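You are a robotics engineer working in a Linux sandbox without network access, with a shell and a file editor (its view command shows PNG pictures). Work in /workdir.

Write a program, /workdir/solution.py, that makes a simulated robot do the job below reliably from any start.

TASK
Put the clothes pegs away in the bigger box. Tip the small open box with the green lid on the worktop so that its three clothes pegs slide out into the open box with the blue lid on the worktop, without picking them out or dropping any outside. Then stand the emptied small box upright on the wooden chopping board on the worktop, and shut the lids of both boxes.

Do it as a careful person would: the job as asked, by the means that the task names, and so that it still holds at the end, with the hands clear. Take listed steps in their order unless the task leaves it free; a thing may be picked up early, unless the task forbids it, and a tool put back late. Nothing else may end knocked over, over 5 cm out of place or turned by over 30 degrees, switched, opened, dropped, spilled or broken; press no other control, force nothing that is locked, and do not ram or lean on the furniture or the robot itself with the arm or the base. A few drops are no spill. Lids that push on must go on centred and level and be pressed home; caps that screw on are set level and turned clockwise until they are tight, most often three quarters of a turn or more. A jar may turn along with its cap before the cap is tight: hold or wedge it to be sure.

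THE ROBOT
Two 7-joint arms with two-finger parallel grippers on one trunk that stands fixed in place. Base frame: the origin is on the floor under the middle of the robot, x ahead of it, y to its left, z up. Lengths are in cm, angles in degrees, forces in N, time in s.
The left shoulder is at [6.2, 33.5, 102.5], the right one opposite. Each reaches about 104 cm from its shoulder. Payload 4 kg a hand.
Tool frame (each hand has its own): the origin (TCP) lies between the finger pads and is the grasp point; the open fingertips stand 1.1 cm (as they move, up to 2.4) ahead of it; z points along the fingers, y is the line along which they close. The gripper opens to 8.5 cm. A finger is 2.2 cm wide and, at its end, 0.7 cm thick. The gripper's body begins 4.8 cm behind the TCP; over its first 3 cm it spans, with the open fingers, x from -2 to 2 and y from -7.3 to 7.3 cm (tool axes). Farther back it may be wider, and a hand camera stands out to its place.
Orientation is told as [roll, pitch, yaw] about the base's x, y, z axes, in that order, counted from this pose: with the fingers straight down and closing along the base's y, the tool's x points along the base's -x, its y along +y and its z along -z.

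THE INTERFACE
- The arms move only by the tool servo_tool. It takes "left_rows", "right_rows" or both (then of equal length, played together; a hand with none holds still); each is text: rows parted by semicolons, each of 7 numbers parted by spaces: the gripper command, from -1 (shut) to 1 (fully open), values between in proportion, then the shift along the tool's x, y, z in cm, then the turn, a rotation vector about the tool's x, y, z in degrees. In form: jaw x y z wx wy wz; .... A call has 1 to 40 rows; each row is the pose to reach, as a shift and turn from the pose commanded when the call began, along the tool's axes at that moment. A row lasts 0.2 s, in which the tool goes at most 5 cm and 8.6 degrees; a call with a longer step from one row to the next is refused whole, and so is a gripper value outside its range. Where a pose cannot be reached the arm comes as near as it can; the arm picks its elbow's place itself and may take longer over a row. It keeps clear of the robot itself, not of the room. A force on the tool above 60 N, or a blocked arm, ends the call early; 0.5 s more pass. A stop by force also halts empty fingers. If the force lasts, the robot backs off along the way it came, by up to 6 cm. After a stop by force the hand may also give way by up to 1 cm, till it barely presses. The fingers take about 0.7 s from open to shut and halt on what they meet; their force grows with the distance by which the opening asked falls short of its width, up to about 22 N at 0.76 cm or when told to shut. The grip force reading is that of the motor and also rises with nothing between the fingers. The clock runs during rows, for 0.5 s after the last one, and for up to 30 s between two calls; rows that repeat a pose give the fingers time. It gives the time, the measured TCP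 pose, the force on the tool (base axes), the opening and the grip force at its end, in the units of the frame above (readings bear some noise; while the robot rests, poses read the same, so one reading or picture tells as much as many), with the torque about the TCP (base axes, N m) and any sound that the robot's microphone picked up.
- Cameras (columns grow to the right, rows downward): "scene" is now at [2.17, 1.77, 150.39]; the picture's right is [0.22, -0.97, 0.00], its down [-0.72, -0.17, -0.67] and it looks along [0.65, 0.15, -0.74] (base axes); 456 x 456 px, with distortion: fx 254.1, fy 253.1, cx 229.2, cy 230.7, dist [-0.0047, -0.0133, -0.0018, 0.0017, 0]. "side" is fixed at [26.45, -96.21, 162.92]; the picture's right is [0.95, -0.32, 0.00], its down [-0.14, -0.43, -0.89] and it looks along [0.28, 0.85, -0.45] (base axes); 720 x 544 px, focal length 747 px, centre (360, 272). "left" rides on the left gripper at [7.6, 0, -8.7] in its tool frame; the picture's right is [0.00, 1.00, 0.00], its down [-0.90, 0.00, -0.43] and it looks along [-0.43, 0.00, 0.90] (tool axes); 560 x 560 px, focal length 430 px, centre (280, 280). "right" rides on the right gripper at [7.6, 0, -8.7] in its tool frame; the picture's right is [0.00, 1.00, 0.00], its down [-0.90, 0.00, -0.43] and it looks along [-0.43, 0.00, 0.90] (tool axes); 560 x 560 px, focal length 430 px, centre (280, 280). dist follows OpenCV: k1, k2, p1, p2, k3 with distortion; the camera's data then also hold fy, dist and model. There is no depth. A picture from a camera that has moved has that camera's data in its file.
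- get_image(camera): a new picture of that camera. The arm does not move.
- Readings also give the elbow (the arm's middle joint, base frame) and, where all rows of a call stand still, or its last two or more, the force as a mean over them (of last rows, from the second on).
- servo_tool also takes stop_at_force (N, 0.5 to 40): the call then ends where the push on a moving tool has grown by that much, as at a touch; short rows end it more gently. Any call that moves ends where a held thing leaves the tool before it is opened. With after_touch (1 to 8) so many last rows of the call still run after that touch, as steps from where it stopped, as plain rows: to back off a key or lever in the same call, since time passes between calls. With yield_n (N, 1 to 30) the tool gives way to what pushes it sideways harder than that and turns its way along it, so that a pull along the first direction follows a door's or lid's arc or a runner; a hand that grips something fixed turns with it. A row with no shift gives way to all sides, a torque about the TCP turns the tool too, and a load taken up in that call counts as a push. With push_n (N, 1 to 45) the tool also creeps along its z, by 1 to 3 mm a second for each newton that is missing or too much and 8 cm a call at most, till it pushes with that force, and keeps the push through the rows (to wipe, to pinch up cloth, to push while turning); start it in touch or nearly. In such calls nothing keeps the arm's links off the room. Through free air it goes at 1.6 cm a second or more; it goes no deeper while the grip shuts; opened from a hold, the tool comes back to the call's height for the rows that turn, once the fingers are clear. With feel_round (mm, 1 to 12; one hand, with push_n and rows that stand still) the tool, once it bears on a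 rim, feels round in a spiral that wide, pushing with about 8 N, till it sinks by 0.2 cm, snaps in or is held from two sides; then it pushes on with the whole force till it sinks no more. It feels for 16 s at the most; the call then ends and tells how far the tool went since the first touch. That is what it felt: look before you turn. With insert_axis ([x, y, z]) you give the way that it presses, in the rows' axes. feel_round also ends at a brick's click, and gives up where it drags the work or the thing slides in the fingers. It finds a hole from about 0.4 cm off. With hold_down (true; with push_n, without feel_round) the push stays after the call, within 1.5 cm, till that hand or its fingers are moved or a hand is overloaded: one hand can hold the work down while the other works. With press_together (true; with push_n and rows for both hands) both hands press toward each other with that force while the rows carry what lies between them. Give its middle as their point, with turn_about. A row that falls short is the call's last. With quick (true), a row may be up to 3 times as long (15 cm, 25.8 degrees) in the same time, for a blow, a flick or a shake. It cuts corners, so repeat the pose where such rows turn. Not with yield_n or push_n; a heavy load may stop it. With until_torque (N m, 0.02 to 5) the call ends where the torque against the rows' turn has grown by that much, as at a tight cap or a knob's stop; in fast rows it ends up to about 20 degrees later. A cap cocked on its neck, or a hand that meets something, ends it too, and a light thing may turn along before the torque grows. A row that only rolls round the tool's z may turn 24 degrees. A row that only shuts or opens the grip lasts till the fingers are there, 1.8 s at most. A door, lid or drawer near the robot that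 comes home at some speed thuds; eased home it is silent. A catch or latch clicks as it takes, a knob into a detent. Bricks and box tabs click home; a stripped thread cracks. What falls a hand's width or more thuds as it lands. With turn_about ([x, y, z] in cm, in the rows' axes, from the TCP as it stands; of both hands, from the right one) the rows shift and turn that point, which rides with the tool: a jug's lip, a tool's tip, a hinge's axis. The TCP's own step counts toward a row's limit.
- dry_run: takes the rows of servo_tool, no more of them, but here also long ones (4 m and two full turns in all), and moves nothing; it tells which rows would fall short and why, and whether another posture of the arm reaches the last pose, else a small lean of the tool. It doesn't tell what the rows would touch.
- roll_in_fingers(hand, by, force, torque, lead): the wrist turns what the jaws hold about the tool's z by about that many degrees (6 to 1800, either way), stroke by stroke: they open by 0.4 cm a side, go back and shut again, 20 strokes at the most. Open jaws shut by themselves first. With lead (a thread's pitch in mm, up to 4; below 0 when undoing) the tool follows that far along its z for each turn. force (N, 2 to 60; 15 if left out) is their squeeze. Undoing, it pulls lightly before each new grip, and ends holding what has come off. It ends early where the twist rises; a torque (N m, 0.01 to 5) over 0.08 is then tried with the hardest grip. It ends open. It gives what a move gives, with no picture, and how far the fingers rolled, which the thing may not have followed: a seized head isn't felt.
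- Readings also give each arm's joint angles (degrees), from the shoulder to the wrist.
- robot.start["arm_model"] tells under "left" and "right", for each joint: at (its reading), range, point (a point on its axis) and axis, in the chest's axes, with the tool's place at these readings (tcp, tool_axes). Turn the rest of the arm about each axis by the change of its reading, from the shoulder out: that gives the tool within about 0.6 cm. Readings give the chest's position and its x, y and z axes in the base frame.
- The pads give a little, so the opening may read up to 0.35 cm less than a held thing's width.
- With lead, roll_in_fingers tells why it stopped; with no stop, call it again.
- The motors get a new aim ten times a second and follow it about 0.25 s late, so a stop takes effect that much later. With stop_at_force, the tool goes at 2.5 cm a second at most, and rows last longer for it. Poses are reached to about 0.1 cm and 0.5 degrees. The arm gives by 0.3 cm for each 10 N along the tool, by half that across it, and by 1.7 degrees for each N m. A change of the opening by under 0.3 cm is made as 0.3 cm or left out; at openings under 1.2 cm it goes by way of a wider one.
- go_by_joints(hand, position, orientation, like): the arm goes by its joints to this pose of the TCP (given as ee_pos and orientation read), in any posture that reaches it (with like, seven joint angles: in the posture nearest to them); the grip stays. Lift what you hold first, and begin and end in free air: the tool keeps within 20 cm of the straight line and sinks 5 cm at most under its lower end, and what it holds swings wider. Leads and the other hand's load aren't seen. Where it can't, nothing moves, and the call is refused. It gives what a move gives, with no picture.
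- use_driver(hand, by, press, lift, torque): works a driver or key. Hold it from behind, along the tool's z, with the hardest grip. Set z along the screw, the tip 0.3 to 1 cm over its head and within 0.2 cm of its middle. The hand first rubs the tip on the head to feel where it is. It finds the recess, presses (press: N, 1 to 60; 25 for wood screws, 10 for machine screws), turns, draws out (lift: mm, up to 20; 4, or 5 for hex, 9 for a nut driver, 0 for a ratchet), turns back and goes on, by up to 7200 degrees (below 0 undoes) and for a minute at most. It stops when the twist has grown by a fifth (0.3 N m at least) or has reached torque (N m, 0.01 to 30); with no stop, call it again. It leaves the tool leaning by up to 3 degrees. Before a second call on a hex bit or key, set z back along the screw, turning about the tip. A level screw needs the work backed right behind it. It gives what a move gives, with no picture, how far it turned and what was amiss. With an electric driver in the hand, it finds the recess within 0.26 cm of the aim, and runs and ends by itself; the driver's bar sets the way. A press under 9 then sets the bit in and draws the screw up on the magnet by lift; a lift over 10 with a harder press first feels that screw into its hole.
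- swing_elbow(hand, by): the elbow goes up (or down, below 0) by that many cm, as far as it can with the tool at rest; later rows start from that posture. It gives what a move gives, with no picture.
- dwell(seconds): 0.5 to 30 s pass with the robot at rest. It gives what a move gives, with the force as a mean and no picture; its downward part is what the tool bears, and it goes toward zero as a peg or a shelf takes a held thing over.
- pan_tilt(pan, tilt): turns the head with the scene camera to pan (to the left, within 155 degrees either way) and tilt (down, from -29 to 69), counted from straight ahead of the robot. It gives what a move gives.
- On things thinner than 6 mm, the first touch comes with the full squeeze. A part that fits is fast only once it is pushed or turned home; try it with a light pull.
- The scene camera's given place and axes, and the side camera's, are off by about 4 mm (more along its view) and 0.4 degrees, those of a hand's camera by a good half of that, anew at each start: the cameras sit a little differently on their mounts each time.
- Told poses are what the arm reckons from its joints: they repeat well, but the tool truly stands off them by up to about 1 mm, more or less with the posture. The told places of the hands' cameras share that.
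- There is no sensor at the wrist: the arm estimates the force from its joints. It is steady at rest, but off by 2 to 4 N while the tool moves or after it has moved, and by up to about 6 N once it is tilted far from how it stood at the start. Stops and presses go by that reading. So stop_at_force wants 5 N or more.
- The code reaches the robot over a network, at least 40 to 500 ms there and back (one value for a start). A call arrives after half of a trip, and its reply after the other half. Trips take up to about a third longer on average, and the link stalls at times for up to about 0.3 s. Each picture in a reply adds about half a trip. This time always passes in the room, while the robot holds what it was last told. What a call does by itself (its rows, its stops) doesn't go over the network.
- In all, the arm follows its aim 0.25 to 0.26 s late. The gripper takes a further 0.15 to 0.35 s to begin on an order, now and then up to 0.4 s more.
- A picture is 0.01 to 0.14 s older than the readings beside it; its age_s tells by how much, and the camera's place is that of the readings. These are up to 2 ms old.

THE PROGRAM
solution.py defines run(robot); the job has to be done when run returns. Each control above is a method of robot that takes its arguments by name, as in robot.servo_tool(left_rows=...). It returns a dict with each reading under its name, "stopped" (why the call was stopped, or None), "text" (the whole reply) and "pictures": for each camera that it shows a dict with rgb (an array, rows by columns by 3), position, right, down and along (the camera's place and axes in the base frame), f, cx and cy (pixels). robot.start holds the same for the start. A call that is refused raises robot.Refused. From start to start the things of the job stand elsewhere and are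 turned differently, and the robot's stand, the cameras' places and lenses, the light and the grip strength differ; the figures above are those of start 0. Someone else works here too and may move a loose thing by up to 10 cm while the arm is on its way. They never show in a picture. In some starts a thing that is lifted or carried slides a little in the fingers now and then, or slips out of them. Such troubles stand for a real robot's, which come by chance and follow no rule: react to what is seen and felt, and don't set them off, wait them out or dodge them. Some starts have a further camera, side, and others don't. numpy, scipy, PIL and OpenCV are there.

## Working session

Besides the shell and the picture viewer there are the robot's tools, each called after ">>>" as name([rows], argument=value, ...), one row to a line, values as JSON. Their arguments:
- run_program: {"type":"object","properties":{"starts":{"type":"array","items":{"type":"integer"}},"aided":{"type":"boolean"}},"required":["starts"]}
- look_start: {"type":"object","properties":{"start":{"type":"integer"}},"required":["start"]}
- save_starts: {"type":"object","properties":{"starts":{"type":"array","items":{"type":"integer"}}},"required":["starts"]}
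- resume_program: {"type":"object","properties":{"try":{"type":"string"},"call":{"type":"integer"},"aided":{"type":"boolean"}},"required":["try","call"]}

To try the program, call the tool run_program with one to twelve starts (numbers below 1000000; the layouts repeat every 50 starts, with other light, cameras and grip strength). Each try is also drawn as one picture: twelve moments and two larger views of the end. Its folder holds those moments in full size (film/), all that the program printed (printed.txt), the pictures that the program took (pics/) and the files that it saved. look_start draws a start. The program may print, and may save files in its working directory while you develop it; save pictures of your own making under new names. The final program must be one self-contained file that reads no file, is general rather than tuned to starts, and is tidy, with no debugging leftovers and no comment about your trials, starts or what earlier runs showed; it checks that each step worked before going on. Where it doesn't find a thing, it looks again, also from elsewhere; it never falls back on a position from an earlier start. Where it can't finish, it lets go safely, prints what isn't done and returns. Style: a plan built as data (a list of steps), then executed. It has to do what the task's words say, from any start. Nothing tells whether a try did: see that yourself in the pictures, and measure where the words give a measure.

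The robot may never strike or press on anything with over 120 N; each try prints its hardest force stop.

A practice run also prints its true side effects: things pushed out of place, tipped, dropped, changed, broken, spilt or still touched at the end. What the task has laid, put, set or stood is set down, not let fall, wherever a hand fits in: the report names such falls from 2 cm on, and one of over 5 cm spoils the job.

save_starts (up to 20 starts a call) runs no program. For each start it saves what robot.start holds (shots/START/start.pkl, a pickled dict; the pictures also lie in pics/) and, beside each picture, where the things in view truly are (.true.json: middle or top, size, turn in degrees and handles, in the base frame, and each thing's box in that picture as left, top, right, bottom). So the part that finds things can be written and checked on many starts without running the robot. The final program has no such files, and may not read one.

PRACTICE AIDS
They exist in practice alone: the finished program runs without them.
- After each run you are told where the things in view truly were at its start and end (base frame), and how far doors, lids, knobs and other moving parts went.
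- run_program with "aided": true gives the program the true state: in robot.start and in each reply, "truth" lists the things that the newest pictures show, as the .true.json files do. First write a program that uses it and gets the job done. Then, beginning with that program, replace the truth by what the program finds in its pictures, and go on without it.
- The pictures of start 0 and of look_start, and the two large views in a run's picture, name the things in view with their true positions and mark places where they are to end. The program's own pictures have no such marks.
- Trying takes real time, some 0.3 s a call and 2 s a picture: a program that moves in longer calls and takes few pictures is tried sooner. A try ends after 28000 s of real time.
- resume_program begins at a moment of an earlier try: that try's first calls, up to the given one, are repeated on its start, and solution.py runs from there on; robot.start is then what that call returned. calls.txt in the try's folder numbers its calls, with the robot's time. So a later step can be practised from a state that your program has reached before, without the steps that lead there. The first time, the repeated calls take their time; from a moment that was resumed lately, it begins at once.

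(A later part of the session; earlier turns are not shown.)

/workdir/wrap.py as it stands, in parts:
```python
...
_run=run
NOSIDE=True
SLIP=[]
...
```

>>> run_program(starts=[212,214,215,216,217,219,224,225,227,228,231,233], aided=true)

```text
start 212: the program ran to its end; ended at 277 s after 172 calls; force stops 0; side effects: none; picture: runs/036_start212/film.png
truly, at the start (base frame, cm): snack box middle [47.0, 0.0, 94.2], turned 0.0 degrees; lunch box middle [46.6, -34.0, 95.0], turned -30.0 degrees; clothes peg middle [47.0, 2.0, 92.9], turned 0.0 degrees; clothes peg middle [47.0, 0.0, 92.9], turned 0.0 degrees; clothes peg middle [47.0, -2.0, 92.9], turned 0.0 degrees; bamboo chopping board middle [48.9, 44.5, 92.6], turned -5.0 degrees; snack box lid middle [47.0, 5.9, 100.4], turned to 115.0 degrees (shut 0.0, open 115.0); lunch box lid middle [51.0, -26.5, 103.7], turned to 115.0 degrees (shut 0.0, open 115.0); clothes peg jaw middle [47.0, 2.0, 93.8], turned to -0.0 degrees (shut 0.0, open 13.0); clothes peg jaw middle [47.0, 0.0, 93.8], turned to -0.0 degrees (shut 0.0, open 13.0); clothes peg jaw middle [47.0, -2.0, 93.8], turned to -0.0 degrees (shut 0.0, open 13.0)
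truly, at the end (base frame, cm): snack box middle [49.4, 44.5, 95.5], turned 75.0 degrees; lunch box middle [46.6, -34.1, 95.0], turned -30.0 degrees; clothes peg middle [45.4, -36.8, 93.5], turned -43.0 degrees; clothes peg middle [45.9, -35.0, 93.5], turned -40.0 degrees; bamboo chopping board middle [48.9, 44.5, 92.6], turned -4.0 degrees; snack box lid middle [49.5, 44.5, 98.1], turned to -0.0 degrees (shut 0.0, open 115.0); lunch box lid middle [46.5, -34.2, 98.3], turned to -0.0 degrees (shut 0.0, open 115.0); red checked tea towel middle [55.8, -63.2, 136.2], its own corners [[55.0, -58.6, 121.7], [54.4, -67.2, 120.7], [56.2, -68.0, 121.2], [55.8, -59.2, 120.5]], 6% lying open; clothes peg jaw middle [45.5, -38.8, 92.6], turned to -0.0 degrees (shut 0.0, open 13.0); clothes peg jaw middle [45.4, -36.8, 92.6], turned to -0.0 degrees (shut 0.0, open 13.0); clothes peg jaw middle [45.9, -35.0, 92.6], turned to -0.0 degrees (shut 0.0, open 13.0)
truly, parts that move: snack box lid turns from 0 (shut) to 115 (open) degrees: 115 at the start, -0 to 115 on the way, -0 at the end; lunch box lid turns from 0 (shut) to 115 (open) degrees: 115 at the start, -0 to 115 on the way, -0 at the end; clothes peg jaw turns from 0 (shut) to 13 (open) degrees: -0 at the start, -0 to -0 on the way, -0 at the end; clothes peg jaw turns from 0 (shut) to 13 (open) degrees: -0 at the start, -0 to -0 on the way, -0 at the end; clothes peg jaw turns from 0 (shut) to 13 (open) degrees: -0 at the start, -0 to -0 on the way, -0 at the end; bowl cupboard drawer slides from 0 (shut) to 410 (open) mm: 0 at the start, 0 to 0 on the way, 0 at the end; food box cupboard drawer slides from 0 (shut) to 410 (open) mm: 0 at the start, 0 to 0 on the way, 0 at the end; clothes peg jaw turns from 0 (shut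) to 13 (open) degrees: -0 at the start, -0 to -0 on the way, -0 at the end
The pegs are in the lunch box, the small box stands on the board and both lids are shut.
pegs in 3 out 0

start 214: the program ran to its end; ended at 263 s after 141 calls; force stops 0; side effects: none; picture: runs/036_start214/film.png
truly, at the start (base frame, cm): snack box middle [57.0, 5.0, 94.2], turned 0.0 degrees; lunch box middle [56.0, -33.3, 95.1], turned -155.0 degrees; clothes peg middle [57.0, 7.0, 92.9], turned 0.0 degrees; clothes peg middle [57.0, 5.0, 92.9], turned 0.0 degrees; clothes peg middle [57.0, 3.0, 92.9], turned 0.0 degrees; bamboo chopping board middle [62.6, 47.5, 92.6], turned 87.0 degrees; snack box lid middle [57.0, 10.9, 100.4], turned to 115.0 degrees (shut 0.0, open 115.0); lunch box lid middle [59.7, -41.1, 103.8], turned to 115.0 degrees (shut 0.0, open 115.0); clothes peg jaw middle [57.0, 7.0, 93.8], turned to -0.0 degrees (shut 0.0, open 13.0); clothes peg jaw middle [57.0, 5.0, 93.8], turned to -0.0 degrees (shut 0.0, open 13.0); clothes peg jaw middle [57.0, 3.0, 93.8], turned to -0.0 degrees (shut 0.0, open 13.0); sticky note middle [68.9, 1.5, 150.5], turned -90.0 degrees
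truly, at the end (base frame, cm): snack box middle [62.4, 47.3, 95.5], turned 30.0 degrees; lunch box middle [55.9, -33.2, 95.1], turned -155.0 degrees; clothes peg middle [52.7, -36.5, 93.6], turned -58.0 degrees; clothes peg middle [55.2, -35.1, 93.6], turned -60.0 degrees; bamboo chopping board middle [62.6, 47.5, 92.6], turned 87.0 degrees; snack box lid middle [62.5, 47.2, 98.1], turned to -0.0 degrees (shut 0.0, open 115.0); lunch box lid middle [55.8, -33.0, 98.4], turned to -0.0 degrees (shut 0.0, open 115.0); red checked tea towel middle [65.8, -58.2, 136.2], its own corners [[65.0, -53.6, 121.7], [64.4, -62.2, 120.7], [66.2, -63.0, 121.2], [65.8, -54.2, 120.5]], 6% lying open; clothes peg jaw middle [52.7, -36.5, 92.8], turned to -0.0 degrees (shut 0.0, open 13.0); clothes peg jaw middle [54.2, -36.1, 92.8], turned to -0.0 degrees (shut 0.0, open 13.0); clothes peg jaw middle [55.2, -35.1, 92.8], turned to -0.0 degrees (shut 0.0, open 13.0)
truly, parts that move: snack box lid turns from 0 (shut) to 115 (open) degrees: 115 at the start, -0 to 115 on the way, -0 at the end; lunch box lid turns from 0 (shut) to 115 (open) degrees: 115 at the start, -0 to 115 on the way, -0 at the end; clothes peg jaw turns from 0 (shut) to 13 (open) degrees: -0 at the start, -0 to -0 on the way, -0 at the end; clothes peg jaw turns from 0 (shut) to 13 (open) degrees: -0 at the start, -0 to -0 on the way, -0 at the end; clothes peg jaw turns from 0 (shut) to 13 (open) degrees: -0 at the start, -0 to -0 on the way, -0 at the end; food box cupboard drawer slides from 0 (shut) to 410 (open) mm: 0 at the start, 0 to 0 on the way, 0 at the end; bowl cupboard drawer slides from 0 (shut) to 410 (open) mm: 0 at the start, 0 to 0 on the way, 0 at the end; clothes peg jaw turns from 0 (shut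) to 13 (open) degrees: -0 at the start, -0 to -0 on the way, -0 at the end
The pegs are in the lunch box, the small box stands on the board and both lids are shut.
pegs in 3 out 0

start 215: the program ran to its end; ended at 275 s after 177 calls; force stops 0; side effects: none; picture: runs/036_start215/film.png
truly, at the start (base frame, cm): snack box middle [47.0, -5.0, 94.2], turned 0.0 degrees; lunch box middle [76.3, -24.1, 95.0], turned -33.0 degrees; clothes peg middle [47.0, -3.0, 92.9], turned 0.0 degrees; clothes peg middle [47.0, -5.0, 92.9], turned 0.0 degrees; clothes peg middle [47.0, -7.0, 92.9], turned 0.0 degrees; bamboo chopping board middle [51.1, 32.4, 92.6], turned -146.0 degrees; snack box lid middle [47.0, 0.9, 100.4], turned to 115.0 degrees (shut 0.0, open 115.0); lunch box lid middle [81.0, -16.8, 103.7], turned to 115.0 degrees (shut 0.0, open 115.0); clothes peg jaw middle [47.0, -3.0, 93.8], turned to -0.0 degrees (shut 0.0, open 13.0); clothes peg jaw middle [47.0, -5.0, 93.8], turned to -0.0 degrees (shut 0.0, open 13.0); clothes peg jaw middle [47.0, -7.0, 93.8], turned to -0.0 degrees (shut 0.0, open 13.0); sticky note middle [59.0, -8.5, 150.5], turned -90.0 degrees
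truly, at the end (base frame, cm): snack box middle [50.9, 31.8, 95.5], turned 62.0 degrees; lunch box middle [76.2, -24.3, 95.0], turned -33.0 degrees; clothes peg middle [73.2, -28.0, 93.5], turned -35.0 degrees; clothes peg middle [73.6, -26.6, 93.5], turned -30.0 degrees; clothes peg middle [74.1, -25.5, 93.5], turned -33.0 degrees; bamboo chopping board middle [51.1, 32.4, 92.6], turned -146.0 degrees; snack box lid middle [51.0, 31.8, 98.1], turned to -0.0 degrees (shut 0.0, open 115.0); lunch box lid middle [76.1, -24.4, 98.3], turned to -0.0 degrees (shut 0.0, open 115.0); sticky note middle [59.0, -8.5, 150.5], turned -90.0 degrees
truly, parts that move: snack box lid turns from 0 (shut) to 115 (open) degrees: 115 at the start, -0 to 115 on the way, -0 at the end; lunch box lid turns from 0 (shut) to 115 (open) degrees: 115 at the start, -0 to 115 on the way, -0 at the end; clothes peg jaw turns from 0 (shut) to 13 (open) degrees: -0 at the start, -0 to -0 on the way, -0 at the end; clothes peg jaw turns from 0 (shut) to 13 (open) degrees: -0 at the start, -0 to -0 on the way, -0 at the end; clothes peg jaw turns from 0 (shut) to 13 (open) degrees: -0 at the start, -0 to -0 on the way, -0 at the end; lid turns from 0 (shut) to 82 (open) degrees: -0 at the start, -0 to -0 on the way, -0 at the end; bowl cupboard drawer slides from 0 (shut) to 410 (open) mm: 0 at the start, 0 to 0 on the way, 0 at the end; food box cupboard drawer slides from 0 (shut) to 410 (open) mm: 0 at the start, 0 to 0 on the way, 0 at the end
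The pegs are in the lunch box, the small box stands on the board and both lids are shut.
pegs in 3 out 0

start 216: the program ran to its end; ended at 246 s after 148 calls; force stops 0; side effects: none; picture: runs/036_start216/film.png
truly, at the start (base frame, cm): snack box middle [57.0, 0.0, 94.2], turned 0.0 degrees; lunch box middle [54.0, -17.2, 95.0], turned 13.0 degrees; clothes peg middle [57.0, 2.0, 92.9], turned 0.0 degrees; clothes peg middle [57.0, 0.0, 92.9], turned 0.0 degrees; clothes peg middle [57.0, -2.0, 92.9], turned 0.0 degrees; bamboo chopping board middle [62.8, 27.9, 92.6], turned 89.0 degrees; snack box lid middle [57.0, 5.9, 100.4], turned to 115.0 degrees (shut 0.0, open 115.0); lunch box lid middle [52.0, -8.7, 103.7], turned to 115.0 degrees (shut 0.0, open 115.0); clothes peg jaw middle [57.0, 2.0, 93.8], turned to -0.0 degrees (shut 0.0, open 13.0); clothes peg jaw middle [57.0, 0.0, 93.8], turned to -0.0 degrees (shut 0.0, open 13.0); clothes peg jaw middle [57.0, -2.0, 93.8], turned to -0.0 degrees (shut 0.0, open 13.0); sticky note middle [68.9, -3.5, 150.5], turned -90.0 degrees
truly, at the end (base frame, cm): snack box middle [62.7, 27.5, 95.5], turned 32.0 degrees; lunch box middle [54.1, -17.4, 95.0], turned 13.0 degrees; bamboo chopping board middle [62.8, 27.9, 92.6], turned 89.0 degrees; snack box lid middle [62.8, 27.4, 98.1], turned to -0.0 degrees (shut 0.0, open 115.0); lunch box lid middle [54.1, -17.5, 98.3], turned to -0.0 degrees (shut 0.0, open 115.0); red checked tea towel middle [65.8, -63.2, 136.2], its own corners [[65.0, -58.6, 121.7], [64.4, -67.2, 120.7], [66.2, -68.0, 121.2], [65.8, -59.2, 120.5]], 6% lying open; clothes peg jaw middle [53.6, -22.7, 92.6], turned to -0.0 degrees (shut 0.0,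 open 13.0)
truly, parts that move: snack box lid turns from 0 (shut) to 115 (open) degrees: 115 at the start, -0 to 115 on the way, -0 at the end; lunch box lid turns from 0 (shut) to 115 (open) degrees: 115 at the start, -0 to 115 on the way, -0 at the end; clothes peg jaw turns from 0 (shut) to 13 (open) degrees: -0 at the start, -0 to -0 on the way, -0 at the end; clothes peg jaw turns from 0 (shut) to 13 (open) degrees: -0 at the start, -0 to -0 on the way, -0 at the end; clothes peg jaw turns from 0 (shut) to 13 (open) degrees: -0 at the start, -0 to -0 on the way, -0 at the end; clothes peg jaw turns from 0 (shut) to 13 (open) degrees: -0 at the start, -0 to -0 on the way, -0 at the end; bowl cupboard drawer slides from 0 (shut) to 410 (open) mm: 0 at the start, 0 to 0 on the way, 0 at the end; food box cupboard drawer slides from 0 (shut) to 410 (open) mm: 0 at the start, 0 to 0 on the way, 0 at the end
The pegs are in the lunch box, the small box stands on the board and both lids are shut.
pegs in 3 out 0

start 217: the program ran to its end; ended at 274 s after 170 calls; force stops 0; side effects: none; picture: runs/036_start217/film.png
truly, at the start (base frame, cm): snack box middle [47.0, 5.0, 94.2], turned 0.0 degrees; lunch box middle [39.5, -32.7, 95.2], turned 106.0 degrees; clothes peg middle [47.0, 7.0, 92.9], turned 0.0 degrees; clothes peg middle [47.0, 5.0, 92.9], turned 0.0 degrees; clothes peg middle [47.0, 3.0, 92.9], turned 0.0 degrees; bamboo chopping board middle [51.6, 46.8, 92.6], turned 170.0 degrees; snack box lid middle [47.0, 10.9, 100.4], turned to 115.0 degrees (shut 0.0, open 115.0); lunch box lid middle [31.0, -35.1, 103.7], turned to 115.0 degrees (shut 0.0, open 115.0); clothes peg jaw middle [47.0, 7.0, 93.8], turned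 to -0.0 degrees (shut 0.0, open 13.0); clothes peg jaw middle [47.0, 5.0, 93.8], turned to -0.0 degrees (shut 0.0, open 13.0); clothes peg jaw middle [47.0, 3.0, 93.8], turned to -0.0 degrees (shut 0.0, open 13.0)
truly, at the end (base frame, cm): snack box middle [51.2, 46.4, 95.5], turned 30.0 degrees; lunch box middle [39.7, -32.7, 95.1], turned 106.0 degrees; clothes peg middle [39.9, -30.8, 93.0], turned -77.0 degrees; bamboo chopping board middle [51.6, 46.8, 92.6], turned 170.0 degrees; snack box lid middle [51.3, 46.3, 98.1], turned to -0.0 degrees (shut 0.0, open 115.0); lunch box lid middle [39.8, -32.6, 98.4], turned to -0.0 degrees (shut 0.0, open 115.0); red checked tea towel middle [55.8, -58.2, 136.2], its own corners [[55.0, -53.6, 121.7], [54.4, -62.2, 120.7], [56.2, -63.0, 121.2], [55.8, -54.2, 120.5]], 6% lying open; clothes peg jaw middle [38.6, -31.9, 93.0], turned to -0.0 degrees (shut 0.0, open 13.0); clothes peg jaw middle [40.7, -30.6, 93.0], turned to -0.0 degrees (shut 0.0, open 13.0); clothes peg jaw middle [35.8, -34.8, 92.8], turned to -0.0 degrees (shut 0.0, open 13.0); sticky note middle [59.0, 1.5, 150.5], turned -90.0 degrees
truly, parts that move: snack box lid turns from 0 (shut) to 115 (open) degrees: 115 at the start, -0 to 115 on the way, -0 at the end; lunch box lid turns from 0 (shut) to 115 (open) degrees: 115 at the start, -0 to 115 on the way, -0 at the end; clothes peg jaw turns from 0 (shut) to 13 (open) degrees: -0 at the start, -0 to -0 on the way, -0 at the end; clothes peg jaw turns from 0 (shut) to 13 (open) degrees: -0 at the start, -0 to -0 on the way, -0 at the end; clothes peg jaw turns from 0 (shut) to 13 (open) degrees: -0 at the start, -0 to -0 on the way, -0 at the end; bowl cupboard drawer slides from 0 (shut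) to 410 (open) mm: 0 at the start, 0 to 0 on the way, 0 at the end; food box cupboard drawer slides from 0 (shut) to 410 (open) mm: 0 at the start, 0 to 0 on the way, 0 at the end; clothes peg jaw turns from 0 (shut) to 13 (open) degrees: -0 at the start, -0 to -0 on the way, -0 at the end
The pegs are in the lunch box, the small box stands on the board and both lids are shut.
pegs in 3 out 0

start 219: the program ran to its end; ended at 295 s after 178 calls; force stops 0; side effects: none; picture: runs/036_start219/film.png
truly, at the start (base frame, cm): snack box middle [52.0, 0.0, 94.2], turned 0.0 degrees; lunch box middle [53.8, -12.0, 95.0], turned 178.0 degrees; clothes peg middle [52.0, 2.0, 92.9], turned 0.0 degrees; clothes peg middle [52.0, 0.0, 92.9], turned 0.0 degrees; clothes peg middle [52.0, -2.0, 92.9], turned 0.0 degrees; bamboo chopping board middle [57.0, 42.8, 92.6], turned -13.0 degrees; snack box lid middle [52.0, 5.9, 100.4], turned to 115.0 degrees (shut 0.0, open 115.0); lunch box lid middle [53.5, -20.7, 103.7], turned to 115.0 degrees (shut 0.0, open 115.0); clothes peg jaw middle [52.0, -2.0, 93.8], turned to -0.0 degrees (shut 0.0, open 13.0); clothes peg jaw middle [52.0, 0.0, 93.8], turned to -0.0 degrees (shut 0.0, open 13.0); clothes peg jaw middle [52.0, 2.0, 93.8], turned to -0.0 degrees (shut 0.0, open 13.0); sticky note middle [63.9, -3.5, 150.5], turned -90.0 degrees
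truly, at the end (base frame, cm): snack box middle [57.3, 42.8, 95.5], turned -119.0 degrees; lunch box middle [53.8, -11.8, 95.0], turned 178.0 degrees; clothes peg middle [53.6, -6.9, 93.5], turned 177.0 degrees; clothes peg middle [53.6, -7.9, 93.5], turned 177.0 degrees; clothes peg middle [53.5, -9.0, 93.5], turned 177.0 degrees; bamboo chopping board middle [57.0, 42.8, 92.6], turned -13.0 degrees; snack box lid middle [57.2, 42.9, 98.1], turned to -0.0 degrees (shut 0.0, open 115.0); lunch box lid middle [53.8, -11.7, 98.3], turned to -0.0 degrees (shut 0.0, open 115.0); sticky note middle [63.9, -3.5, 150.5], turned -90.0 degrees
truly, parts that move: snack box lid turns from 0 (shut) to 115 (open) degrees: 115 at the start, -0 to 115 on the way, -0 at the end; lunch box lid turns from 0 (shut) to 115 (open) degrees: 115 at the start, -0 to 115 on the way, -0 at the end; clothes peg jaw turns from 0 (shut) to 13 (open) degrees: -0 at the start, -0 to -0 on the way, -0 at the end; clothes peg jaw turns from 0 (shut) to 13 (open) degrees: -0 at the start, -0 to -0 on the way, -0 at the end; clothes peg jaw turns from 0 (shut) to 13 (open) degrees: -0 at the start, -0 to -0 on the way, -0 at the end; bowl cupboard drawer slides from 0 (shut) to 410 (open) mm: 0 at the start, 0 to 0 on the way, 0 at the end; food box cupboard drawer slides from 0 (shut) to 410 (open) mm: 0 at the start, 0 to 0 on the way, 0 at the end; switch turns from 0 (shut) to 14 (open) degrees: 0 at the start, 0 to 0 on the way, 0 at the end
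The pegs are in the lunch box, the small box stands on the board and both lids are shut.
pegs in 3 out 0

start 224: the program ran to its end; ended at 277 s after 183 calls; force stops 0; side effects: none; picture: runs/036_start224/film.png
truly, at the start (base frame, cm): snack box middle [47.0, 5.0, 94.2], turned 0.0 degrees; lunch box middle [58.3, -30.7, 95.0], turned 82.0 degrees; clothes peg middle [47.0, 7.0, 92.9], turned 0.0 degrees; clothes peg middle [47.0, 5.0, 92.9], turned 0.0 degrees; clothes peg middle [47.0, 3.0, 92.9], turned 0.0 degrees; bamboo chopping board middle [49.0, 36.3, 92.6], turned -175.0 degrees; snack box lid middle [47.0, 10.9, 100.4], turned to 115.0 degrees (shut 0.0, open 115.0); lunch box lid middle [49.7, -29.5, 103.7], turned to 115.0 degrees (shut 0.0, open 115.0); clothes peg jaw middle [47.0, 7.0, 93.8], turned to -0.0 degrees (shut 0.0, open 13.0); clothes peg jaw middle [47.0, 5.0, 93.8], turned to -0.0 degrees (shut 0.0, open 13.0); clothes peg jaw middle [47.0, 3.0, 93.8], turned to -0.0 degrees (shut 0.0, open 13.0)
truly, at the end (base frame, cm): snack box middle [49.2, 35.7, 95.5], turned 135.0 degrees; lunch box middle [58.3, -30.7, 95.0], turned 82.0 degrees; clothes peg middle [57.8, -31.2, 93.5], turned 70.0 degrees; bamboo chopping board middle [49.0, 36.3, 92.6], turned -175.0 degrees; snack box lid middle [49.3, 35.8, 98.1], turned to -0.0 degrees (shut 0.0, open 115.0); lunch box lid middle [58.5, -30.7, 98.3], turned to -0.0 degrees (shut 0.0, open 115.0); red checked tea towel middle [55.8, -58.2, 136.2], its own corners [[55.0, -53.6, 121.7], [54.4, -62.2, 120.7], [56.2, -63.0, 121.2], [55.8, -54.2, 120.5]], 6% lying open; clothes peg jaw middle [57.8, -31.2, 92.6], turned to -0.0 degrees (shut 0.0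, open 13.0); clothes peg jaw middle [59.4, -31.7, 92.6], turned to -0.0 degrees (shut 0.0, open 13.0)
truly, parts that move: snack box lid turns from 0 (shut) to 115 (open) degrees: 115 at the start, -0 to 115 on the way, -0 at the end; lunch box lid turns from 0 (shut) to 115 (open) degrees: 115 at the start, -0 to 115 on the way, -0 at the end; clothes peg jaw turns from 0 (shut) to 13 (open) degrees: -0 at the start, -0 to -0 on the way, -0 at the end; clothes peg jaw turns from 0 (shut) to 13 (open) degrees: -0 at the start, -0 to -0 on the way, -0 at the end; clothes peg jaw turns from 0 (shut) to 13 (open) degrees: -0 at the start, -0 to -0 on the way, -0 at the end; food box cupboard drawer slides from 0 (shut) to 410 (open) mm: 0 at the start, 0 to 0 on the way, 0 at the end; bowl cupboard drawer slides from 0 (shut) to 410 (open) mm: 0 at the start, 0 to 0 on the way, 0 at the end; clothes peg jaw turns from 0 (shut) to 13 (open) degrees: -0 at the start, -0 to -0 on the way, -0 at the end
The pegs are in the lunch box, the small box stands on the board and both lids are shut.
pegs in 3 out 0

start 225: the program ran to its end; ended at 245 s after 160 calls; force stops 0; side effects: none; picture: runs/036_start225/film.png
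truly, at the start (base frame, cm): snack box middle [57.0, 0.0, 94.2], turned 0.0 degrees; lunch box middle [58.0, -37.1, 95.1], turned -139.0 degrees; clothes peg middle [57.0, 2.0, 92.9], turned 0.0 degrees; clothes peg middle [57.0, 0.0, 92.9], turned 0.0 degrees; clothes peg middle [57.0, -2.0, 92.9], turned 0.0 degrees; bamboo chopping board middle [64.6, 39.0, 92.6], turned -111.0 degrees; snack box lid middle [57.0, 5.9, 100.4], turned to 115.0 degrees (shut 0.0, open 115.0); lunch box lid middle [63.9, -43.6, 103.8], turned to 115.0 degrees (shut 0.0, open 115.0); clothes peg jaw middle [57.0, 2.0, 93.8], turned to -0.0 degrees (shut 0.0, open 13.0); clothes peg jaw middle [57.0, 0.0, 93.8], turned to -0.0 degrees (shut 0.0, open 13.0); clothes peg jaw middle [57.0, -2.0, 93.8], turned to -0.0 degrees (shut 0.0, open 13.0); sticky note middle [68.9, -3.5, 150.5], turned -90.0 degrees
truly, at the end (base frame, cm): snack box middle [64.1, 38.6, 95.5], turned 46.0 degrees; lunch box middle [57.9, -36.9, 95.1], turned -139.0 degrees; clothes peg middle [52.7, -41.2, 93.0], turned -51.0 degrees; clothes peg middle [55.3, -39.3, 93.0], turned -49.0 degrees; clothes peg middle [57.8, -36.9, 93.6], turned -50.0 degrees; bamboo chopping board middle [64.6, 39.0, 92.6], turned -111.0 degrees; snack box lid middle [64.2, 38.5, 98.1], turned to -0.0 degrees (shut 0.0, open 115.0); lunch box lid middle [57.8, -36.8, 98.4], turned to -0.0 degrees (shut 0.0, open 115.0); clothes peg jaw middle [52.1, -41.7, 93.1], turned to -0.0 degrees (shut 0.0, open 13.0); clothes peg jaw middle [55.9, -38.7, 93.0], turned to -0.0 degrees (shut 0.0, open 13.0); clothes peg jaw middle [57.8, -36.9, 92.8], turned to -0.0 degrees (shut 0.0, open 13.0)
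truly, parts that move: snack box lid turns from 0 (shut) to 115 (open) degrees: 115 at the start, -0 to 115 on the way, -0 at the end; lunch box lid turns from 0 (shut) to 115 (open) degrees: 115 at the start, -0 to 115 on the way, -0 at the end; clothes peg jaw turns from 0 (shut) to 13 (open) degrees: -0 at the start, -0 to -0 on the way, -0 at the end; clothes peg jaw turns from 0 (shut) to 13 (open) degrees: -0 at the start, -0 to -0 on the way, -0 at the end; clothes peg jaw turns from 0 (shut) to 13 (open) degrees: -0 at the start, -0 to -0 on the way, -0 at the end; lid turns from 0 (shut) to 82 (open) degrees: -0 at the start, -0 to -0 on the way, -0 at the end; clothes peg jaw turns from 0 (shut) to 13 (open) degrees: -0 at the start, -0 to -0 on the way, -0 at the end; switch turns from 0 (shut) to 14 (open) degrees: 0 at the start, 0 to 0 on the way, 0 at the end
The pegs are in the lunch box, the small box stands on the board and both lids are shut.
pegs in 3 out 0

start 227: the program ran to its end; ended at 268 s after 166 calls; force stops 0; side effects: none; picture: runs/036_start227/film.png
truly, at the start (base frame, cm): snack box middle [47.0, 0.0, 94.2], turned 0.0 degrees; lunch box middle [59.3, -37.0, 95.1], turned -36.0 degrees; clothes peg middle [47.0, 2.0, 92.9], turned 0.0 degrees; clothes peg middle [47.0, 0.0, 92.9], turned 0.0 degrees; clothes peg middle [47.0, -2.0, 92.9], turned 0.0 degrees; bamboo chopping board middle [50.0, 39.0, 92.6], turned -85.0 degrees; snack box lid middle [47.0, 5.9, 100.4], turned to 115.0 degrees (shut 0.0, open 115.0); lunch box lid middle [64.6, -29.8, 103.7], turned to 115.0 degrees (shut 0.0, open 115.0); clothes peg jaw middle [47.0, 2.0, 93.8], turned to -0.0 degrees (shut 0.0, open 13.0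); clothes peg jaw middle [47.0, 0.0, 93.8], turned to -0.0 degrees (shut 0.0, open 13.0); clothes peg jaw middle [47.0, -2.0, 93.8], turned to -0.0 degrees (shut 0.0, open 13.0); sticky note middle [59.0, -3.5, 150.5], turned -90.0 degrees
truly, at the end (base frame, cm): snack box middle [49.3, 38.2, 95.5], turned 62.0 degrees; lunch box middle [59.3, -37.1, 95.1], turned -36.0 degrees; clothes peg middle [56.4, -37.6, 93.1], turned -79.0 degrees; clothes peg middle [60.7, -38.3, 93.0], turned -38.0 degrees; clothes peg middle [58.9, -34.6, 93.0], turned -39.0 degrees; bamboo chopping board middle [50.0, 39.0, 92.6], turned -85.0 degrees; snack box lid middle [49.4, 38.1, 98.1], turned to -0.0 degrees (shut 0.0, open 115.0); lunch box lid middle [59.2, -37.1, 98.4], turned to -0.0 degrees (shut 0.0, open 115.0); red checked tea towel middle [55.8, -63.2, 136.2], its own corners [[55.0, -58.6, 121.7], [54.4, -67.2, 120.7], [56.2, -68.0, 121.2], [55.8, -59.2, 120.5]], 6% lying open; clothes peg jaw middle [56.4, -37.5, 93.9], turned to -0.0 degrees (shut 0.0, open 13.0); sticky note middle [59.0, -3.5, 150.5], turned -90.0 degrees; clothes peg jaw middle [59.4, -34.0, 93.0], turned to -0.0 degrees (shut 0.0, open 13.0); clothes peg jaw middle [61.2, -37.6, 93.0], turned to -0.0 degrees (shut 0.0, open 13.0)
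truly, parts that move: snack box lid turns from 0 (shut) to 115 (open) degrees: 115 at the start, -0 to 115 on the way, -0 at the end; lunch box lid turns from 0 (shut) to 115 (open) degrees: 115 at the start, -0 to 115 on the way, -0 at the end; clothes peg jaw turns from 0 (shut) to 13 (open) degrees: -0 at the start, -0 to -0 on the way, -0 at the end; clothes peg jaw turns from 0 (shut) to 13 (open) degrees: -0 at the start, -0 to -0 on the way, -0 at the end; clothes peg jaw turns from 0 (shut) to 13 (open) degrees: -0 at the start, -0 to -0 on the way, -0 at the end; lid turns from 0 (shut) to 82 (open) degrees: -0 at the start, -0 to -0 on the way, -0 at the end; food box cupboard drawer slides from 0 (shut) to 410 (open) mm: 0 at the start, 0 to 0 on the way, 0 at the end; bowl cupboard drawer slides from 0 (shut) to 410 (open) mm: 0 at the start, 0 to 0 on the way, 0 at the end
The pegs are in the lunch box, the small box stands on the board and both lids are shut.
pegs in 3 out 0

start 228: the program ran to its end; ended at 239 s after 153 calls; force stops 0; side effects: none; picture: runs/036_start228/film.png
truly, at the start (base frame, cm): snack box middle [52.0, 0.0, 94.2], turned 0.0 degrees; lunch box middle [61.2, -22.6, 95.0], turned -124.0 degrees; clothes peg middle [52.0, 2.0, 92.9], turned 0.0 degrees; clothes peg middle [52.0, 0.0, 92.9], turned 0.0 degrees; clothes peg middle [52.0, -2.0, 92.9], turned 0.0 degrees; bamboo chopping board middle [55.7, 39.8, 92.6], turned -77.0 degrees; snack box lid middle [52.0, 5.9, 100.4], turned to 115.0 degrees (shut 0.0, open 115.0); lunch box lid middle [68.5, -27.4, 103.7], turned to 115.0 degrees (shut 0.0, open 115.0); clothes peg jaw middle [52.0, 2.0, 93.8], turned to -0.0 degrees (shut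 0.0, open 13.0); clothes peg jaw middle [52.0, 0.0, 93.8], turned to -0.0 degrees (shut 0.0, open 13.0); clothes peg jaw middle [52.0, -2.0, 93.8], turned to -0.0 degrees (shut 0.0, open 13.0); sticky note middle [63.9, -3.5, 150.5], turned -90.0 degrees
truly, at the end (base frame, cm): snack box middle [55.2, 39.5, 95.5], turned 61.0 degrees; lunch box middle [61.1, -22.5, 95.0], turned -124.0 degrees; clothes peg middle [57.7, -29.3, 93.5], turned -31.0 degrees; clothes peg middle [57.9, -28.0, 93.2], turned -30.0 degrees; clothes peg middle [58.9, -26.1, 93.5], turned -27.0 degrees; bamboo chopping board middle [55.7, 39.8, 92.6], turned -77.0 degrees; snack box lid middle [55.4, 39.4, 98.1], turned to -0.0 degrees (shut 0.0, open 115.0); lunch box lid middle [60.9, -22.4, 98.3], turned to -0.0 degrees (shut 0.0, open 115.0); clothes peg jaw middle [57.7, -29.3, 92.6], turned to -0.0 degrees (shut 0.0, open 13.0); sticky note middle [63.9, -3.5, 150.5], turned -90.0 degrees; clothes peg jaw middle [58.3, -27.4, 93.0], turned to -0.0 degrees (shut 0.0, open 13.0)
truly, parts that move: snack box lid turns from 0 (shut) to 115 (open) degrees: 115 at the start, -0 to 115 on the way, -0 at the end; lunch box lid turns from 0 (shut) to 115 (open) degrees: 115 at the start, -0 to 115 on the way, -0 at the end; clothes peg jaw turns from 0 (shut) to 13 (open) degrees: -0 at the start, -0 to -0 on the way, -0 at the end; clothes peg jaw turns from 0 (shut) to 13 (open) degrees: -0 at the start, -0 to -0 on the way, -0 at the end; clothes peg jaw turns from 0 (shut) to 13 (open) degrees: -0 at the start, -0 to -0 on the way, -0 at the end; lid turns from 0 (shut) to 82 (open) degrees: -0 at the start, -0 to -0 on the way, -0 at the end; front right hob knob turns from 0 (shut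) to 240 (open) degrees: -0 at the start, -0 to -0 on the way, -0 at the end; back right hob knob turns from 0 (shut) to 240 (open) degrees: -0 at the start, -0 to -0 on the way, -0 at the end
The pegs are in the lunch box, the small box stands on the board and both lids are shut.
pegs in 3 out 0

start 231: the program ran to its end; ended at 298 s after 200 calls; force stops 0; side effects: none; picture: runs/036_start231/film.png
truly, at the start (base frame, cm): snack box middle [52.0, 0.0, 94.2], turned 0.0 degrees; lunch box middle [44.4, -37.5, 95.1], turned 91.0 degrees; clothes peg middle [52.0, 2.0, 92.9], turned 0.0 degrees; clothes peg middle [52.0, 0.0, 92.9], turned 0.0 degrees; clothes peg middle [52.0, -2.0, 92.9], turned 0.0 degrees; bamboo chopping board middle [58.4, 42.9, 92.6], turned -170.0 degrees; snack box lid middle [52.0, 5.9, 100.4], turned to 115.0 degrees (shut 0.0, open 115.0); lunch box lid middle [35.5, -37.7, 103.6], turned to 115.0 degrees (shut 0.0, open 115.0); clothes peg jaw middle [52.0, 2.0, 93.8], turned to -0.0 degrees (shut 0.0, open 13.0); clothes peg jaw middle [52.0, 0.0, 93.8], turned to -0.0 degrees (shut 0.0, open 13.0); clothes peg jaw middle [52.0, -2.0, 93.8], turned to -0.0 degrees (shut 0.0, open 13.0)
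truly, at the end (base frame, cm): snack box middle [58.7, 42.4, 95.5], turned 44.0 degrees; lunch box middle [44.5, -37.5, 95.1], turned 91.0 degrees; clothes peg middle [39.6, -41.8, 93.0], turned 88.0 degrees; clothes peg middle [42.5, -37.9, 93.6], turned -77.0 degrees; clothes peg middle [44.0, -37.9, 93.0], turned -78.0 degrees; bamboo chopping board middle [58.4, 42.9, 92.6], turned -170.0 degrees; snack box lid middle [58.8, 42.3, 98.1], turned to -0.0 degrees (shut 0.0, open 115.0); lunch box lid middle [44.7, -37.5, 98.4], turned to -0.0 degrees (shut 0.0, open 115.0); red checked tea towel middle [60.8, -63.2, 136.2], its own corners [[60.0, -58.6, 121.7], [59.4, -67.2, 120.7], [61.2, -68.0, 121.2], [60.8, -59.2, 120.5]], 6% lying open; clothes peg jaw middle [44.8, -37.8, 93.0], turned to -0.0 degrees (shut 0.0, open 13.0); clothes peg jaw middle [40.4, -41.8, 93.1], turned to -0.0 degrees (shut 0.0, open 13.0); clothes peg jaw middle [42.5, -37.9, 92.8], turned to -0.0 degrees (shut 0.0, open 13.0)
truly, parts that move: snack box lid turns from 0 (shut) to 115 (open) degrees: 115 at the start, -0 to 115 on the way, -0 at the end; lunch box lid turns from 0 (shut) to 115 (open) degrees: 115 at the start, -0 to 115 on the way, -0 at the end; clothes peg jaw turns from 0 (shut) to 13 (open) degrees: -0 at the start, -0 to -0 on the way, -0 at the end; clothes peg jaw turns from 0 (shut) to 13 (open) degrees: -0 at the start, -0 to -0 on the way, -0 at the end; clothes peg jaw turns from 0 (shut) to 13 (open) degrees: -0 at the start, -0 to -0 on the way, -0 at the end; lid turns from 0 (shut) to 82 (open) degrees: -0 at the start, -0 to -0 on the way, -0 at the end; front right hob knob turns from 0 (shut) to 240 (open) degrees: -0 at the start, -0 to -0 on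 the way, -0 at the end; back right hob knob turns from 0 (shut) to 240 (open) degrees: -0 at the start, -0 to -0 on the way, -0 at the end
The pegs are in the lunch box, the small box stands on the board and both lids are shut.
pegs in 3 out 0

start 233: the program ran to its end; ended at 271 s after 167 calls; force stops 0; side effects: none; picture: runs/036_start233/film.png
truly, at the start (base frame, cm): snack box middle [57.0, -5.0, 94.2], turned 0.0 degrees; lunch box middle [52.6, -26.8, 95.0], turned -177.0 degrees; clothes peg middle [57.0, -3.0, 92.9], turned 0.0 degrees; clothes peg middle [57.0, -5.0, 92.9], turned 0.0 degrees; clothes peg middle [57.0, -7.0, 92.9], turned 0.0 degrees; bamboo chopping board middle [59.7, 22.3, 92.6], turned 2.0 degrees; snack box lid middle [57.0, 0.9, 100.4], turned to 115.0 degrees (shut 0.0, open 115.0); lunch box lid middle [53.1, -35.5, 103.7], turned to 115.0 degrees (shut 0.0, open 115.0); clothes peg jaw middle [57.0, -3.0, 93.8], turned to -0.0 degrees (shut 0.0, open 13.0); clothes peg jaw middle [57.0, -5.0, 93.8], turned to -0.0 degrees (shut 0.0, open 13.0); clothes peg jaw middle [57.0, -7.0, 93.8], turned to -0.0 degrees (shut 0.0, open 13.0); sticky note middle [68.9, -8.5, 150.5], turned -90.0 degrees
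truly, at the end (base frame, cm): snack box middle [60.6, 22.5, 95.5], turned 29.0 degrees; lunch box middle [52.6, -26.7, 95.0], turned -177.0 degrees; clothes peg middle [51.1, -26.0, 92.9], turned -90.0 degrees; clothes peg middle [52.8, -25.8, 92.9], turned -90.0 degrees; clothes peg middle [56.2, -25.8, 93.5], turned -90.0 degrees; bamboo chopping board middle [59.7, 22.3, 92.6], turned 2.0 degrees; snack box lid middle [60.7, 22.4, 98.1], turned to -0.0 degrees (shut 0.0, open 115.0); lunch box lid middle [52.6, -26.6, 98.3], turned to -0.0 degrees (shut 0.0, open 115.0); red checked tea towel middle [65.8, -68.2, 136.2], its own corners [[65.0, -63.6, 121.7], [64.4, -72.2, 120.7], [66.2, -73.0, 121.2], [65.8, -64.2, 120.5]], 6% lying open; clothes peg jaw middle [51.9, -26.0, 92.9], turned to -0.0 degrees (shut 0.0, open 13.0); clothes peg jaw middle [53.6, -25.8, 92.9], turned to -0.0 degrees (shut 0.0, open 13.0); sticky note middle [68.9, -8.5, 150.5], turned -90.0 degrees; clothes peg jaw middle [56.2, -25.8, 92.6], turned to -0.0 degrees (shut 0.0, open 13.0)
truly, parts that move: snack box lid turns from 0 (shut) to 115 (open) degrees: 115 at the start, -0 to 115 on the way, -0 at the end; lunch box lid turns from 0 (shut) to 115 (open) degrees: 115 at the start, -0 to 115 on the way, -0 at the end; clothes peg jaw turns from 0 (shut) to 13 (open) degrees: -0 at the start, -0 to -0 on the way, -0 at the end; clothes peg jaw turns from 0 (shut) to 13 (open) degrees: -0 at the start, -0 to -0 on the way, -0 at the end; clothes peg jaw turns from 0 (shut) to 13 (open) degrees: -0 at the start, -0 to -0 on the way, -0 at the end; lid turns from 0 (shut) to 82 (open) degrees: -0 at the start, -0 to -0 on the way, -0 at the end; switch turns from 0 (shut) to 14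 (open) degrees: 0 at the start, 0 to 0 on the way, 0 at the end; bowl cupboard drawer slides from 0 (shut) to 410 (open) mm: 0 at the start, 0 to 0 on the way, 0 at the end
The pegs are in the lunch box, the small box stands on the board and both lids are shut.
pegs in 3 out 0
```

```bash
cd /workdir; python3 summ.py 036 | cut -c1-330; sed -i 's/^NOSIDE=True/NOSIDE=False/' wrap.py
```

```text
036_start212 move/rim:l c0.3 y-180 p90 | grip/box:l c7.2 y30 p23 | lunch box c7.5 | board c1.2 | reach/green lid:r c0.6 y62 p27 | reach/green lid:l c0.0 y-45 p62 | [135]click | reach/blue lid:l c0.5 y-75 p50 | [161]click maxerr [0.2 0.2 1.4 3.6]
036_start214 grip/box:r c6.4 y0 p23 | lunch box c6.4 | board c0.3 | reach/green lid:l c1.2 y-6 p52 | reach/green lid:l c0.0 y-15 p62 | [106]click | reach/blue lid:r c2.5 y15 p50 | [132]click maxerr [0.3 0.3 1.3 2. ]
036_start215 grip/box:l c6.4 y-0 p23 | lunch box c4.5 | board c0.9 | reach/green lid:r c0.4 y52 p18 | reach/green lid:l c0.0 y-60 p62 | [139]click | reach/blue lid:l c4.3 y-60 p32 | [166]click maxerr [0.3 0.4 1.1 4. ]
036_start216 grip/box:l c4.5 y0 p23 | lunch box c4.2 | [44]thud | board c0.3 | reach/green lid:r c0.4 y22 p18 | 
   ??[84] locate True small [62. 26.9 93.3] 31.5 lid 114.1 ERR [-0.8 -0.3] 0.5 lid -0.9 tilt 0 0.5s
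   | reach/green lid:l c0.1 y-45 p62 | [112]click | reach/blue lid:l c0.1 y-75 p62 | [138]click maxerr [0.8 0.3 0.5 2.3]
036_start217 grip/box:r c9.9 y-0 p23 | lunch box c9.9 | [62]thud, thud | board c0.3 | reach/green lid:l c1.2 y-7 p52 | reach/green lid:l c0.0 y-30 p62 | [132]click | reach/blue lid:r c0.0 y15 p76 | [161]click maxerr [0.3 0.4 0.8 1.8]
036_start219 move/rim:r c3.2 y-90 p90 | grip/box:l c3.9 y32 p23 | lunch box c3.7 | [74]thud | board c0.9 | reach/green lid:r c0.6 y74 p27 | 
   ??[128] locate True small [57.3 42.8 93.3] -117.4 lid 39.3 ERR [-0. 0.] 1.6 lid 4.6 tilt 0 1.6s
   | reach/green lid:l c0.0 y-30 p62 | [144]click | reach/blue lid:r c0.0 y60 p62 | [169]click maxerr [0.7 0.4 1.6 4.6]
036_start224 move/rim:r c1.5 y180 p90 | grip/box:l c7.1 y30 p23 | lunch box c7.0 | [78]thud | board c1.2 | reach/green lid:l c1.2 y-9 p52 | reach/green lid:l c0.0 y-60 p62 | [150]click | reach/blue lid:r c0.0 y30 p62 | [175]click maxerr [0.6 0.4 0.6 1.7]
036_start225 grip/box:l c5.1 y0 p23 | lunch box c5.1 | board c0.6 | reach/green lid:r c0.4 y37 p18 | reach/green lid:l c0.0 y-15 p62 | [122]click | reach/blue lid:r c4.9 y-45 p50 | [149]click maxerr [0.3 0.4 2.4 2.9]
036_start227 grip/box:l c4.8 y0 p23 | lunch box c5.4 | [51]thud, thud | board c0.9 | reach/green lid:r c0.4 y51 p18 | reach/green lid:l c0.0 y-60 p62 | [129]click | reach/blue lid:r c1.1 y-30 p50 | [156]click maxerr [0.4 0.4 1.1 3.4]
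036_start228 grip/box:l c5.1 y-0 p23 | lunch box c5.2 | board c0.9 | reach/green lid:r c0.4 y51 p18 | reach/green lid:l c0.0 y-60 p62 | [118]click | reach/blue lid:r c3.9 y15 p50 | [144]click maxerr [0.3 0.2 1.4 2.4]
036_start231 grip/box:l c8.8 y-0 p23 | lunch box c8.8 | [53]thud | board c0.9 | reach/green lid:l c0.4 y52 p18 | 
   ??[109] locate True small [59.2 50. 93.3] 64.0 lid 35.5 ERR [-0.2 -1. ] -0.0 lid 0.6 tilt 0 1.5s
   | reach/green lid:l c0.0 y-15 p76 | [124]click | reach/blue lid:r c0.0 y30 p76 | [151]click | grip/box:r c0.0 y66 p23 | board c0.6 maxerr [0.5 1.  1.8 1.7]
036_start233 grip/box:l c7.3 y-0 p23 | lunch box c6.7 | board c0.3 | reach/green lid:r c0.4 y22 p18 | 
   ??[106] locate True small [59.7 21.9 93.3] 29.5 lid 115.9 ERR [-0.9 -0.7] -0.5 lid 1.0 tilt 0 0.5s
   | reach/green lid:l c0.0 y-45 p76 | [133]click | reach/blue lid:r c0.0 y60 p62 | [159]click maxerr [0.9 0.7 0.6 1. ]
```

```bash
cd /workdir; grep -a -A200 "STEP stand the small" runs/036_start231/log.txt | grep -av "pic " | sed -E 's/ +/ /g; s/\[ ?[-0-9. ]{25,}\]//; s/pegs .*//' | cut -c1-170 | head -60
```

```text
[ 58 85.2] STEP stand the small box on the board
[ 62 85.2] grip [-0.1 -0. -0.2] [-0.8 1.5 0. ] [ 0. -0.1 -0.1] 
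[ 63 93.0] servo l 6 j-1.0 [ 50.5 -24.4 104.4] err [-0.1 -0. 0. ] F [ 0.8 -1.8 -1.1] w 7.99  dq 4 
[ 64 95.5] servo l 6 j-1.0 [ 50.1 -14. 103.6] err [ 0. -0.1 -0. ] F [ 1.8 -2. -1.3] w 7.99  dq 1 
[ 65 98.1] servo l 6 j-1.0 [ 50.3 -3.6 103. ] err [0. 0.1 0. ] F [ 3. -1.9 -2.1] w 7.99  dq 0 
[ 66 99.9] servo l 6 j-1.0 [ 51.3 6. 102.3] err [-0. -0.1 0.1] F [ 1.9 -2.7 -0.2] w 7.99  dq 1 
[ 67 101.7] servo l 6 j-1.0 [ 52.6 16.4 101.6] err [-0. 0. -0.] F [ 2.1 -2.4 0.7] w 7.99  dq 0 
[ 68 103.4] servo l 6 j-1.0 [ 54.7 28.9 101.3] err [-0.1 0. -0. ] F [ 2.6 -2. -1. ] w 7.99  dq 0 
[ 69 105.2] servo l 6 j-1.0 [56.6 39.2 99.8] err [ 0. -0. -0.] F [ 1.3 -1.6 0.9] w 7.99  dq 0 
[ 70 106.0] servo l 1 j-1.0 [56.6 39.2 98.3] err [ 0. -0. 0.] F [ 2.6 -0.8 0. ] w 7.99  dq 0 
[ 70 106.0] carry to board c0.9 4.9s
[ 74 106.0] grip [-0.1 -0. -0.3] [-0.4 1. -0. ] [ 0.1 0.1 -0. ] 
[ 75 108.6] servo l 5 j-1.0 [56.5 39.2 96.2] err [-0. -0. 0.] F [ 1.5 -1. 0.1] w 7.99  dq 0 {'stop_at_force': 14} 
[ 76 111.3] servo l 13 j-1.0 [56.5 39.2 95.5] err [-0. -0. 1.1] F [ 3.6 -0.8 0.2] w 7.99  dq 1 {'stop_at_force': 8} stopped in row 11 (left hand): the force on the tool c
[ 77 112.9] servo l 3 j1.0 [56.5 39.2 95.5] err [0. 0. 0.] F [ 3.6 -0.6 -0.4] w 8.51  dq 0 
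[ 78 116.7] servo l 16 j1.0 [54. 34.8 96.7] err [ 0.1 0. -0. ] F [ 1.1 1. -1.1] w 8.51  dq 1 
[ 81 116.7] locate True small [58.3 42.2 93.3] 60.6 lid 114.9 ERR [ 0.1 -0. ] 0.6 lid -0.1 tilt 0 0.6s
[ 82 119.2] servo l 5 j1.0 [ 53.9 34.7 103.5] err [-0.1 -0. -0. ] F [ 1.6 -0.4 -1.1] w 8.51  dq 1 
[ 82 119.2] STEP see that the 
[ 85 119.2] lunch 
[ 85 119.2] lunch 
[ 85 119.2] STEP shut the small box
[ 86 122.9] joints l [ 45. 35.4 106.8]  dq 0 
[ 87 124.9] servo l 3 j-0.3 [ 45. 35.4 106.8] err [ 0. 0. -0.] F [ 3. 0.5 -1.4] w 2.95  dq 0 
[ 87 124.9] way reach the green lid left c0.4 yaw 52 pitch 18 0.1s
[ 88 125.7] servo l 1 j-0.3 [ 45. 35.4 106.8] err [-0. 0. -0.] F [ 3. -1.1 -1.3] w 2.95  dq 0 
[ 91 125.7] locate True small [58. 41.6 93.3] 59.6 lid 115.5 ERR [-0.2 -0.6] -0.4 lid 0.5 tilt 0 0.3s
[ 92 128.1] servo l 4 j-0.3 [ 47.6 38.8 105.3] err [-0. 0.1 0. ] F [ 2.7 -1.9 -0.5] w 2.95  dq 1 
[ 95 128.1] locate True small [58. 41.6 93.3] 59.6 lid 115.5 ERR [-0.2 -0.6] -0.4 lid 0.5 tilt 0 0.4s
[ 96 131.5] servo l 8 j-0.3 [ 50. 41.6 104. ] err [ 0.1 -0.1 -0. ] F [ 1.4 -1. -0.2] w 2.95  dq 0 {'stop_at_force': 10} 
[ 97 133.3] servo l 3 j-1.0 [ 50. 41.6 104. ] err [0. 0. 0.] F [ 1.5 -0.8 0. ] w 0.56  dq 0 
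[ 98 138.7] servo l 23 j-1.0 [ 57.2 37.4 102. ] err [-0. -0.1 0. ] F [ 0.8 -0.1 -0.9] w 0.56  dq 0 {'stop_at_force': 20} 
[ 99 140.1] servo l 3 j-0.6 [ 57.2 37.4 102. ] err [0. 0. 0.] F [ 1. -0.1 -1. ] w 1.87  dq 0 
[100 141.5] servo l 4 j-0.6 [ 55.8 31.7 103.2] err [-0. 0. 0.] F [ 1.3 0.9 -1.7] w 1.87  dq 0 
[101 143.9] joints l [ 57.8 24.9 106.6]  dq 1 
[102 146.1] joints l [ 54.5 13.2 121.7]  dq 2 
[103 148.9] joints l [ 57.6 11.7 134.4]  dq 8 
[104 151.6] joints l [ 50.4 11.4 145.6]  dq 1 
[105 153.9] joints l [ 49.8 22.4 143.8]  dq 3 
[106 156.2] joints l [ 42. 38. 133.1]  dq 2 
[109 156.2] locate True small [59.2 50. 93.3] 64.0 lid 35.5 ERR [-0.2 -1. ] -0.0 lid 0.6 tilt 0 1.5s
[110 162.4] joints l [ 56.5 51. 112.8]  dq 1 
[111 164.0] servo l 3 j-1.0 [ 56.5 50.9 112.9] err [ 0. -0.1 0.1] F [ 1.5 1.6 -0.2] w 0.0  dq 0 
[111 164.0] way reach the green lid left c0.0 yaw -15 pitch 76 0.1s
[112 164.8] servo l 1 j-1.0 [ 56.5 51. 112.9] err [ 0. 0. -0.] F [1.5 0.9 0.5] w 0.0  dq 0 {'stop_at_force': 14} 
[115 164.8] locate True small [59.5 50.9 93.3] 63.4 lid 35.9 ERR [ 0.1 -0.1] -0.6 lid 1.0 tilt 0 1.5s
[116 170.8] servo l 16 j-1.0 [ 58. 51.5 106.1] err [0. 0. 0.] F [ 1.2 -0.5 1. ] w 0.0  dq 1 {'stop_at_force': 14} 
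[119 170.8] locate True small [59.4 50.9 93.3] 63.5 lid 35.3 ERR [ 0. -0.1] -0.5 lid 0.4 tilt 0 1.5s
[120 174.5] servo l 5 j-1.0 [ 59.2 50.9 105. ] err [ 0. -0. -0.] F [ 1.2 -1.5 0.8] w 0.0  dq 1 {'stop_at_force': 14} 
[123 174.5] locate True small [59.4 50.9 93.3] 63.5 lid 35.2 ERR [ 0. -0.1] -0.5 lid 0.3 tilt 0 1.5s
[124 179.6] servo l 11 j-1.0 [ 61.1 50.1 101.5] err [ 0. 0.1 -0. ] F [ 1.3 -1.4 2.4] w 0.0  dq 0 {'stop_at_force': 14} heard: click
[125 181.9] servo l 15 j-1.0 [ 61.1 50. 101. ] err [-0.1 0.1 2.3] F [ 2.2 -0.7 2.4] w 0.0  dq 3 {'stop_at_force': 9} stopped in row 9 (left hand): the force on the tool c
[126 183.2] servo l 3 j-1.0 [ 60.4 50.1 107.9] err [ 0. -0.1 -0. ] F [ 1.3 0. -0.6] w 0.0  dq 1 
[127 185.0] joints l [ 51.5 44.8 120. ]  dq 2 
[128 186.8] joints l [ 42. 38. 133.1]  dq 0 
[131 186.8] locate True small [59.6 51.1 93.3] 64.7 lid -0.8 ERR [0.2 0.1] 0.7 lid -0.8 tilt 0 1.5s
[131 186.8] STEP shut the lunch box
[134 186.8] locate True lunch [ 44.1 -37.7 92. ] 91.3 lid 115.5 ERR [-0.3 -0.2] 0.3 lid 0.5 tilt 1 0.3s
[135 194.3] joints r [ 26.8 -38.9 115.5]  dq 3 
[136 196.5] servo r 3 j-1.0 [ 26.8 -38.9 115.6] err [0. 0. 0.] F [ 0.8 1. -0.5] w 0.0  dq 0 
```

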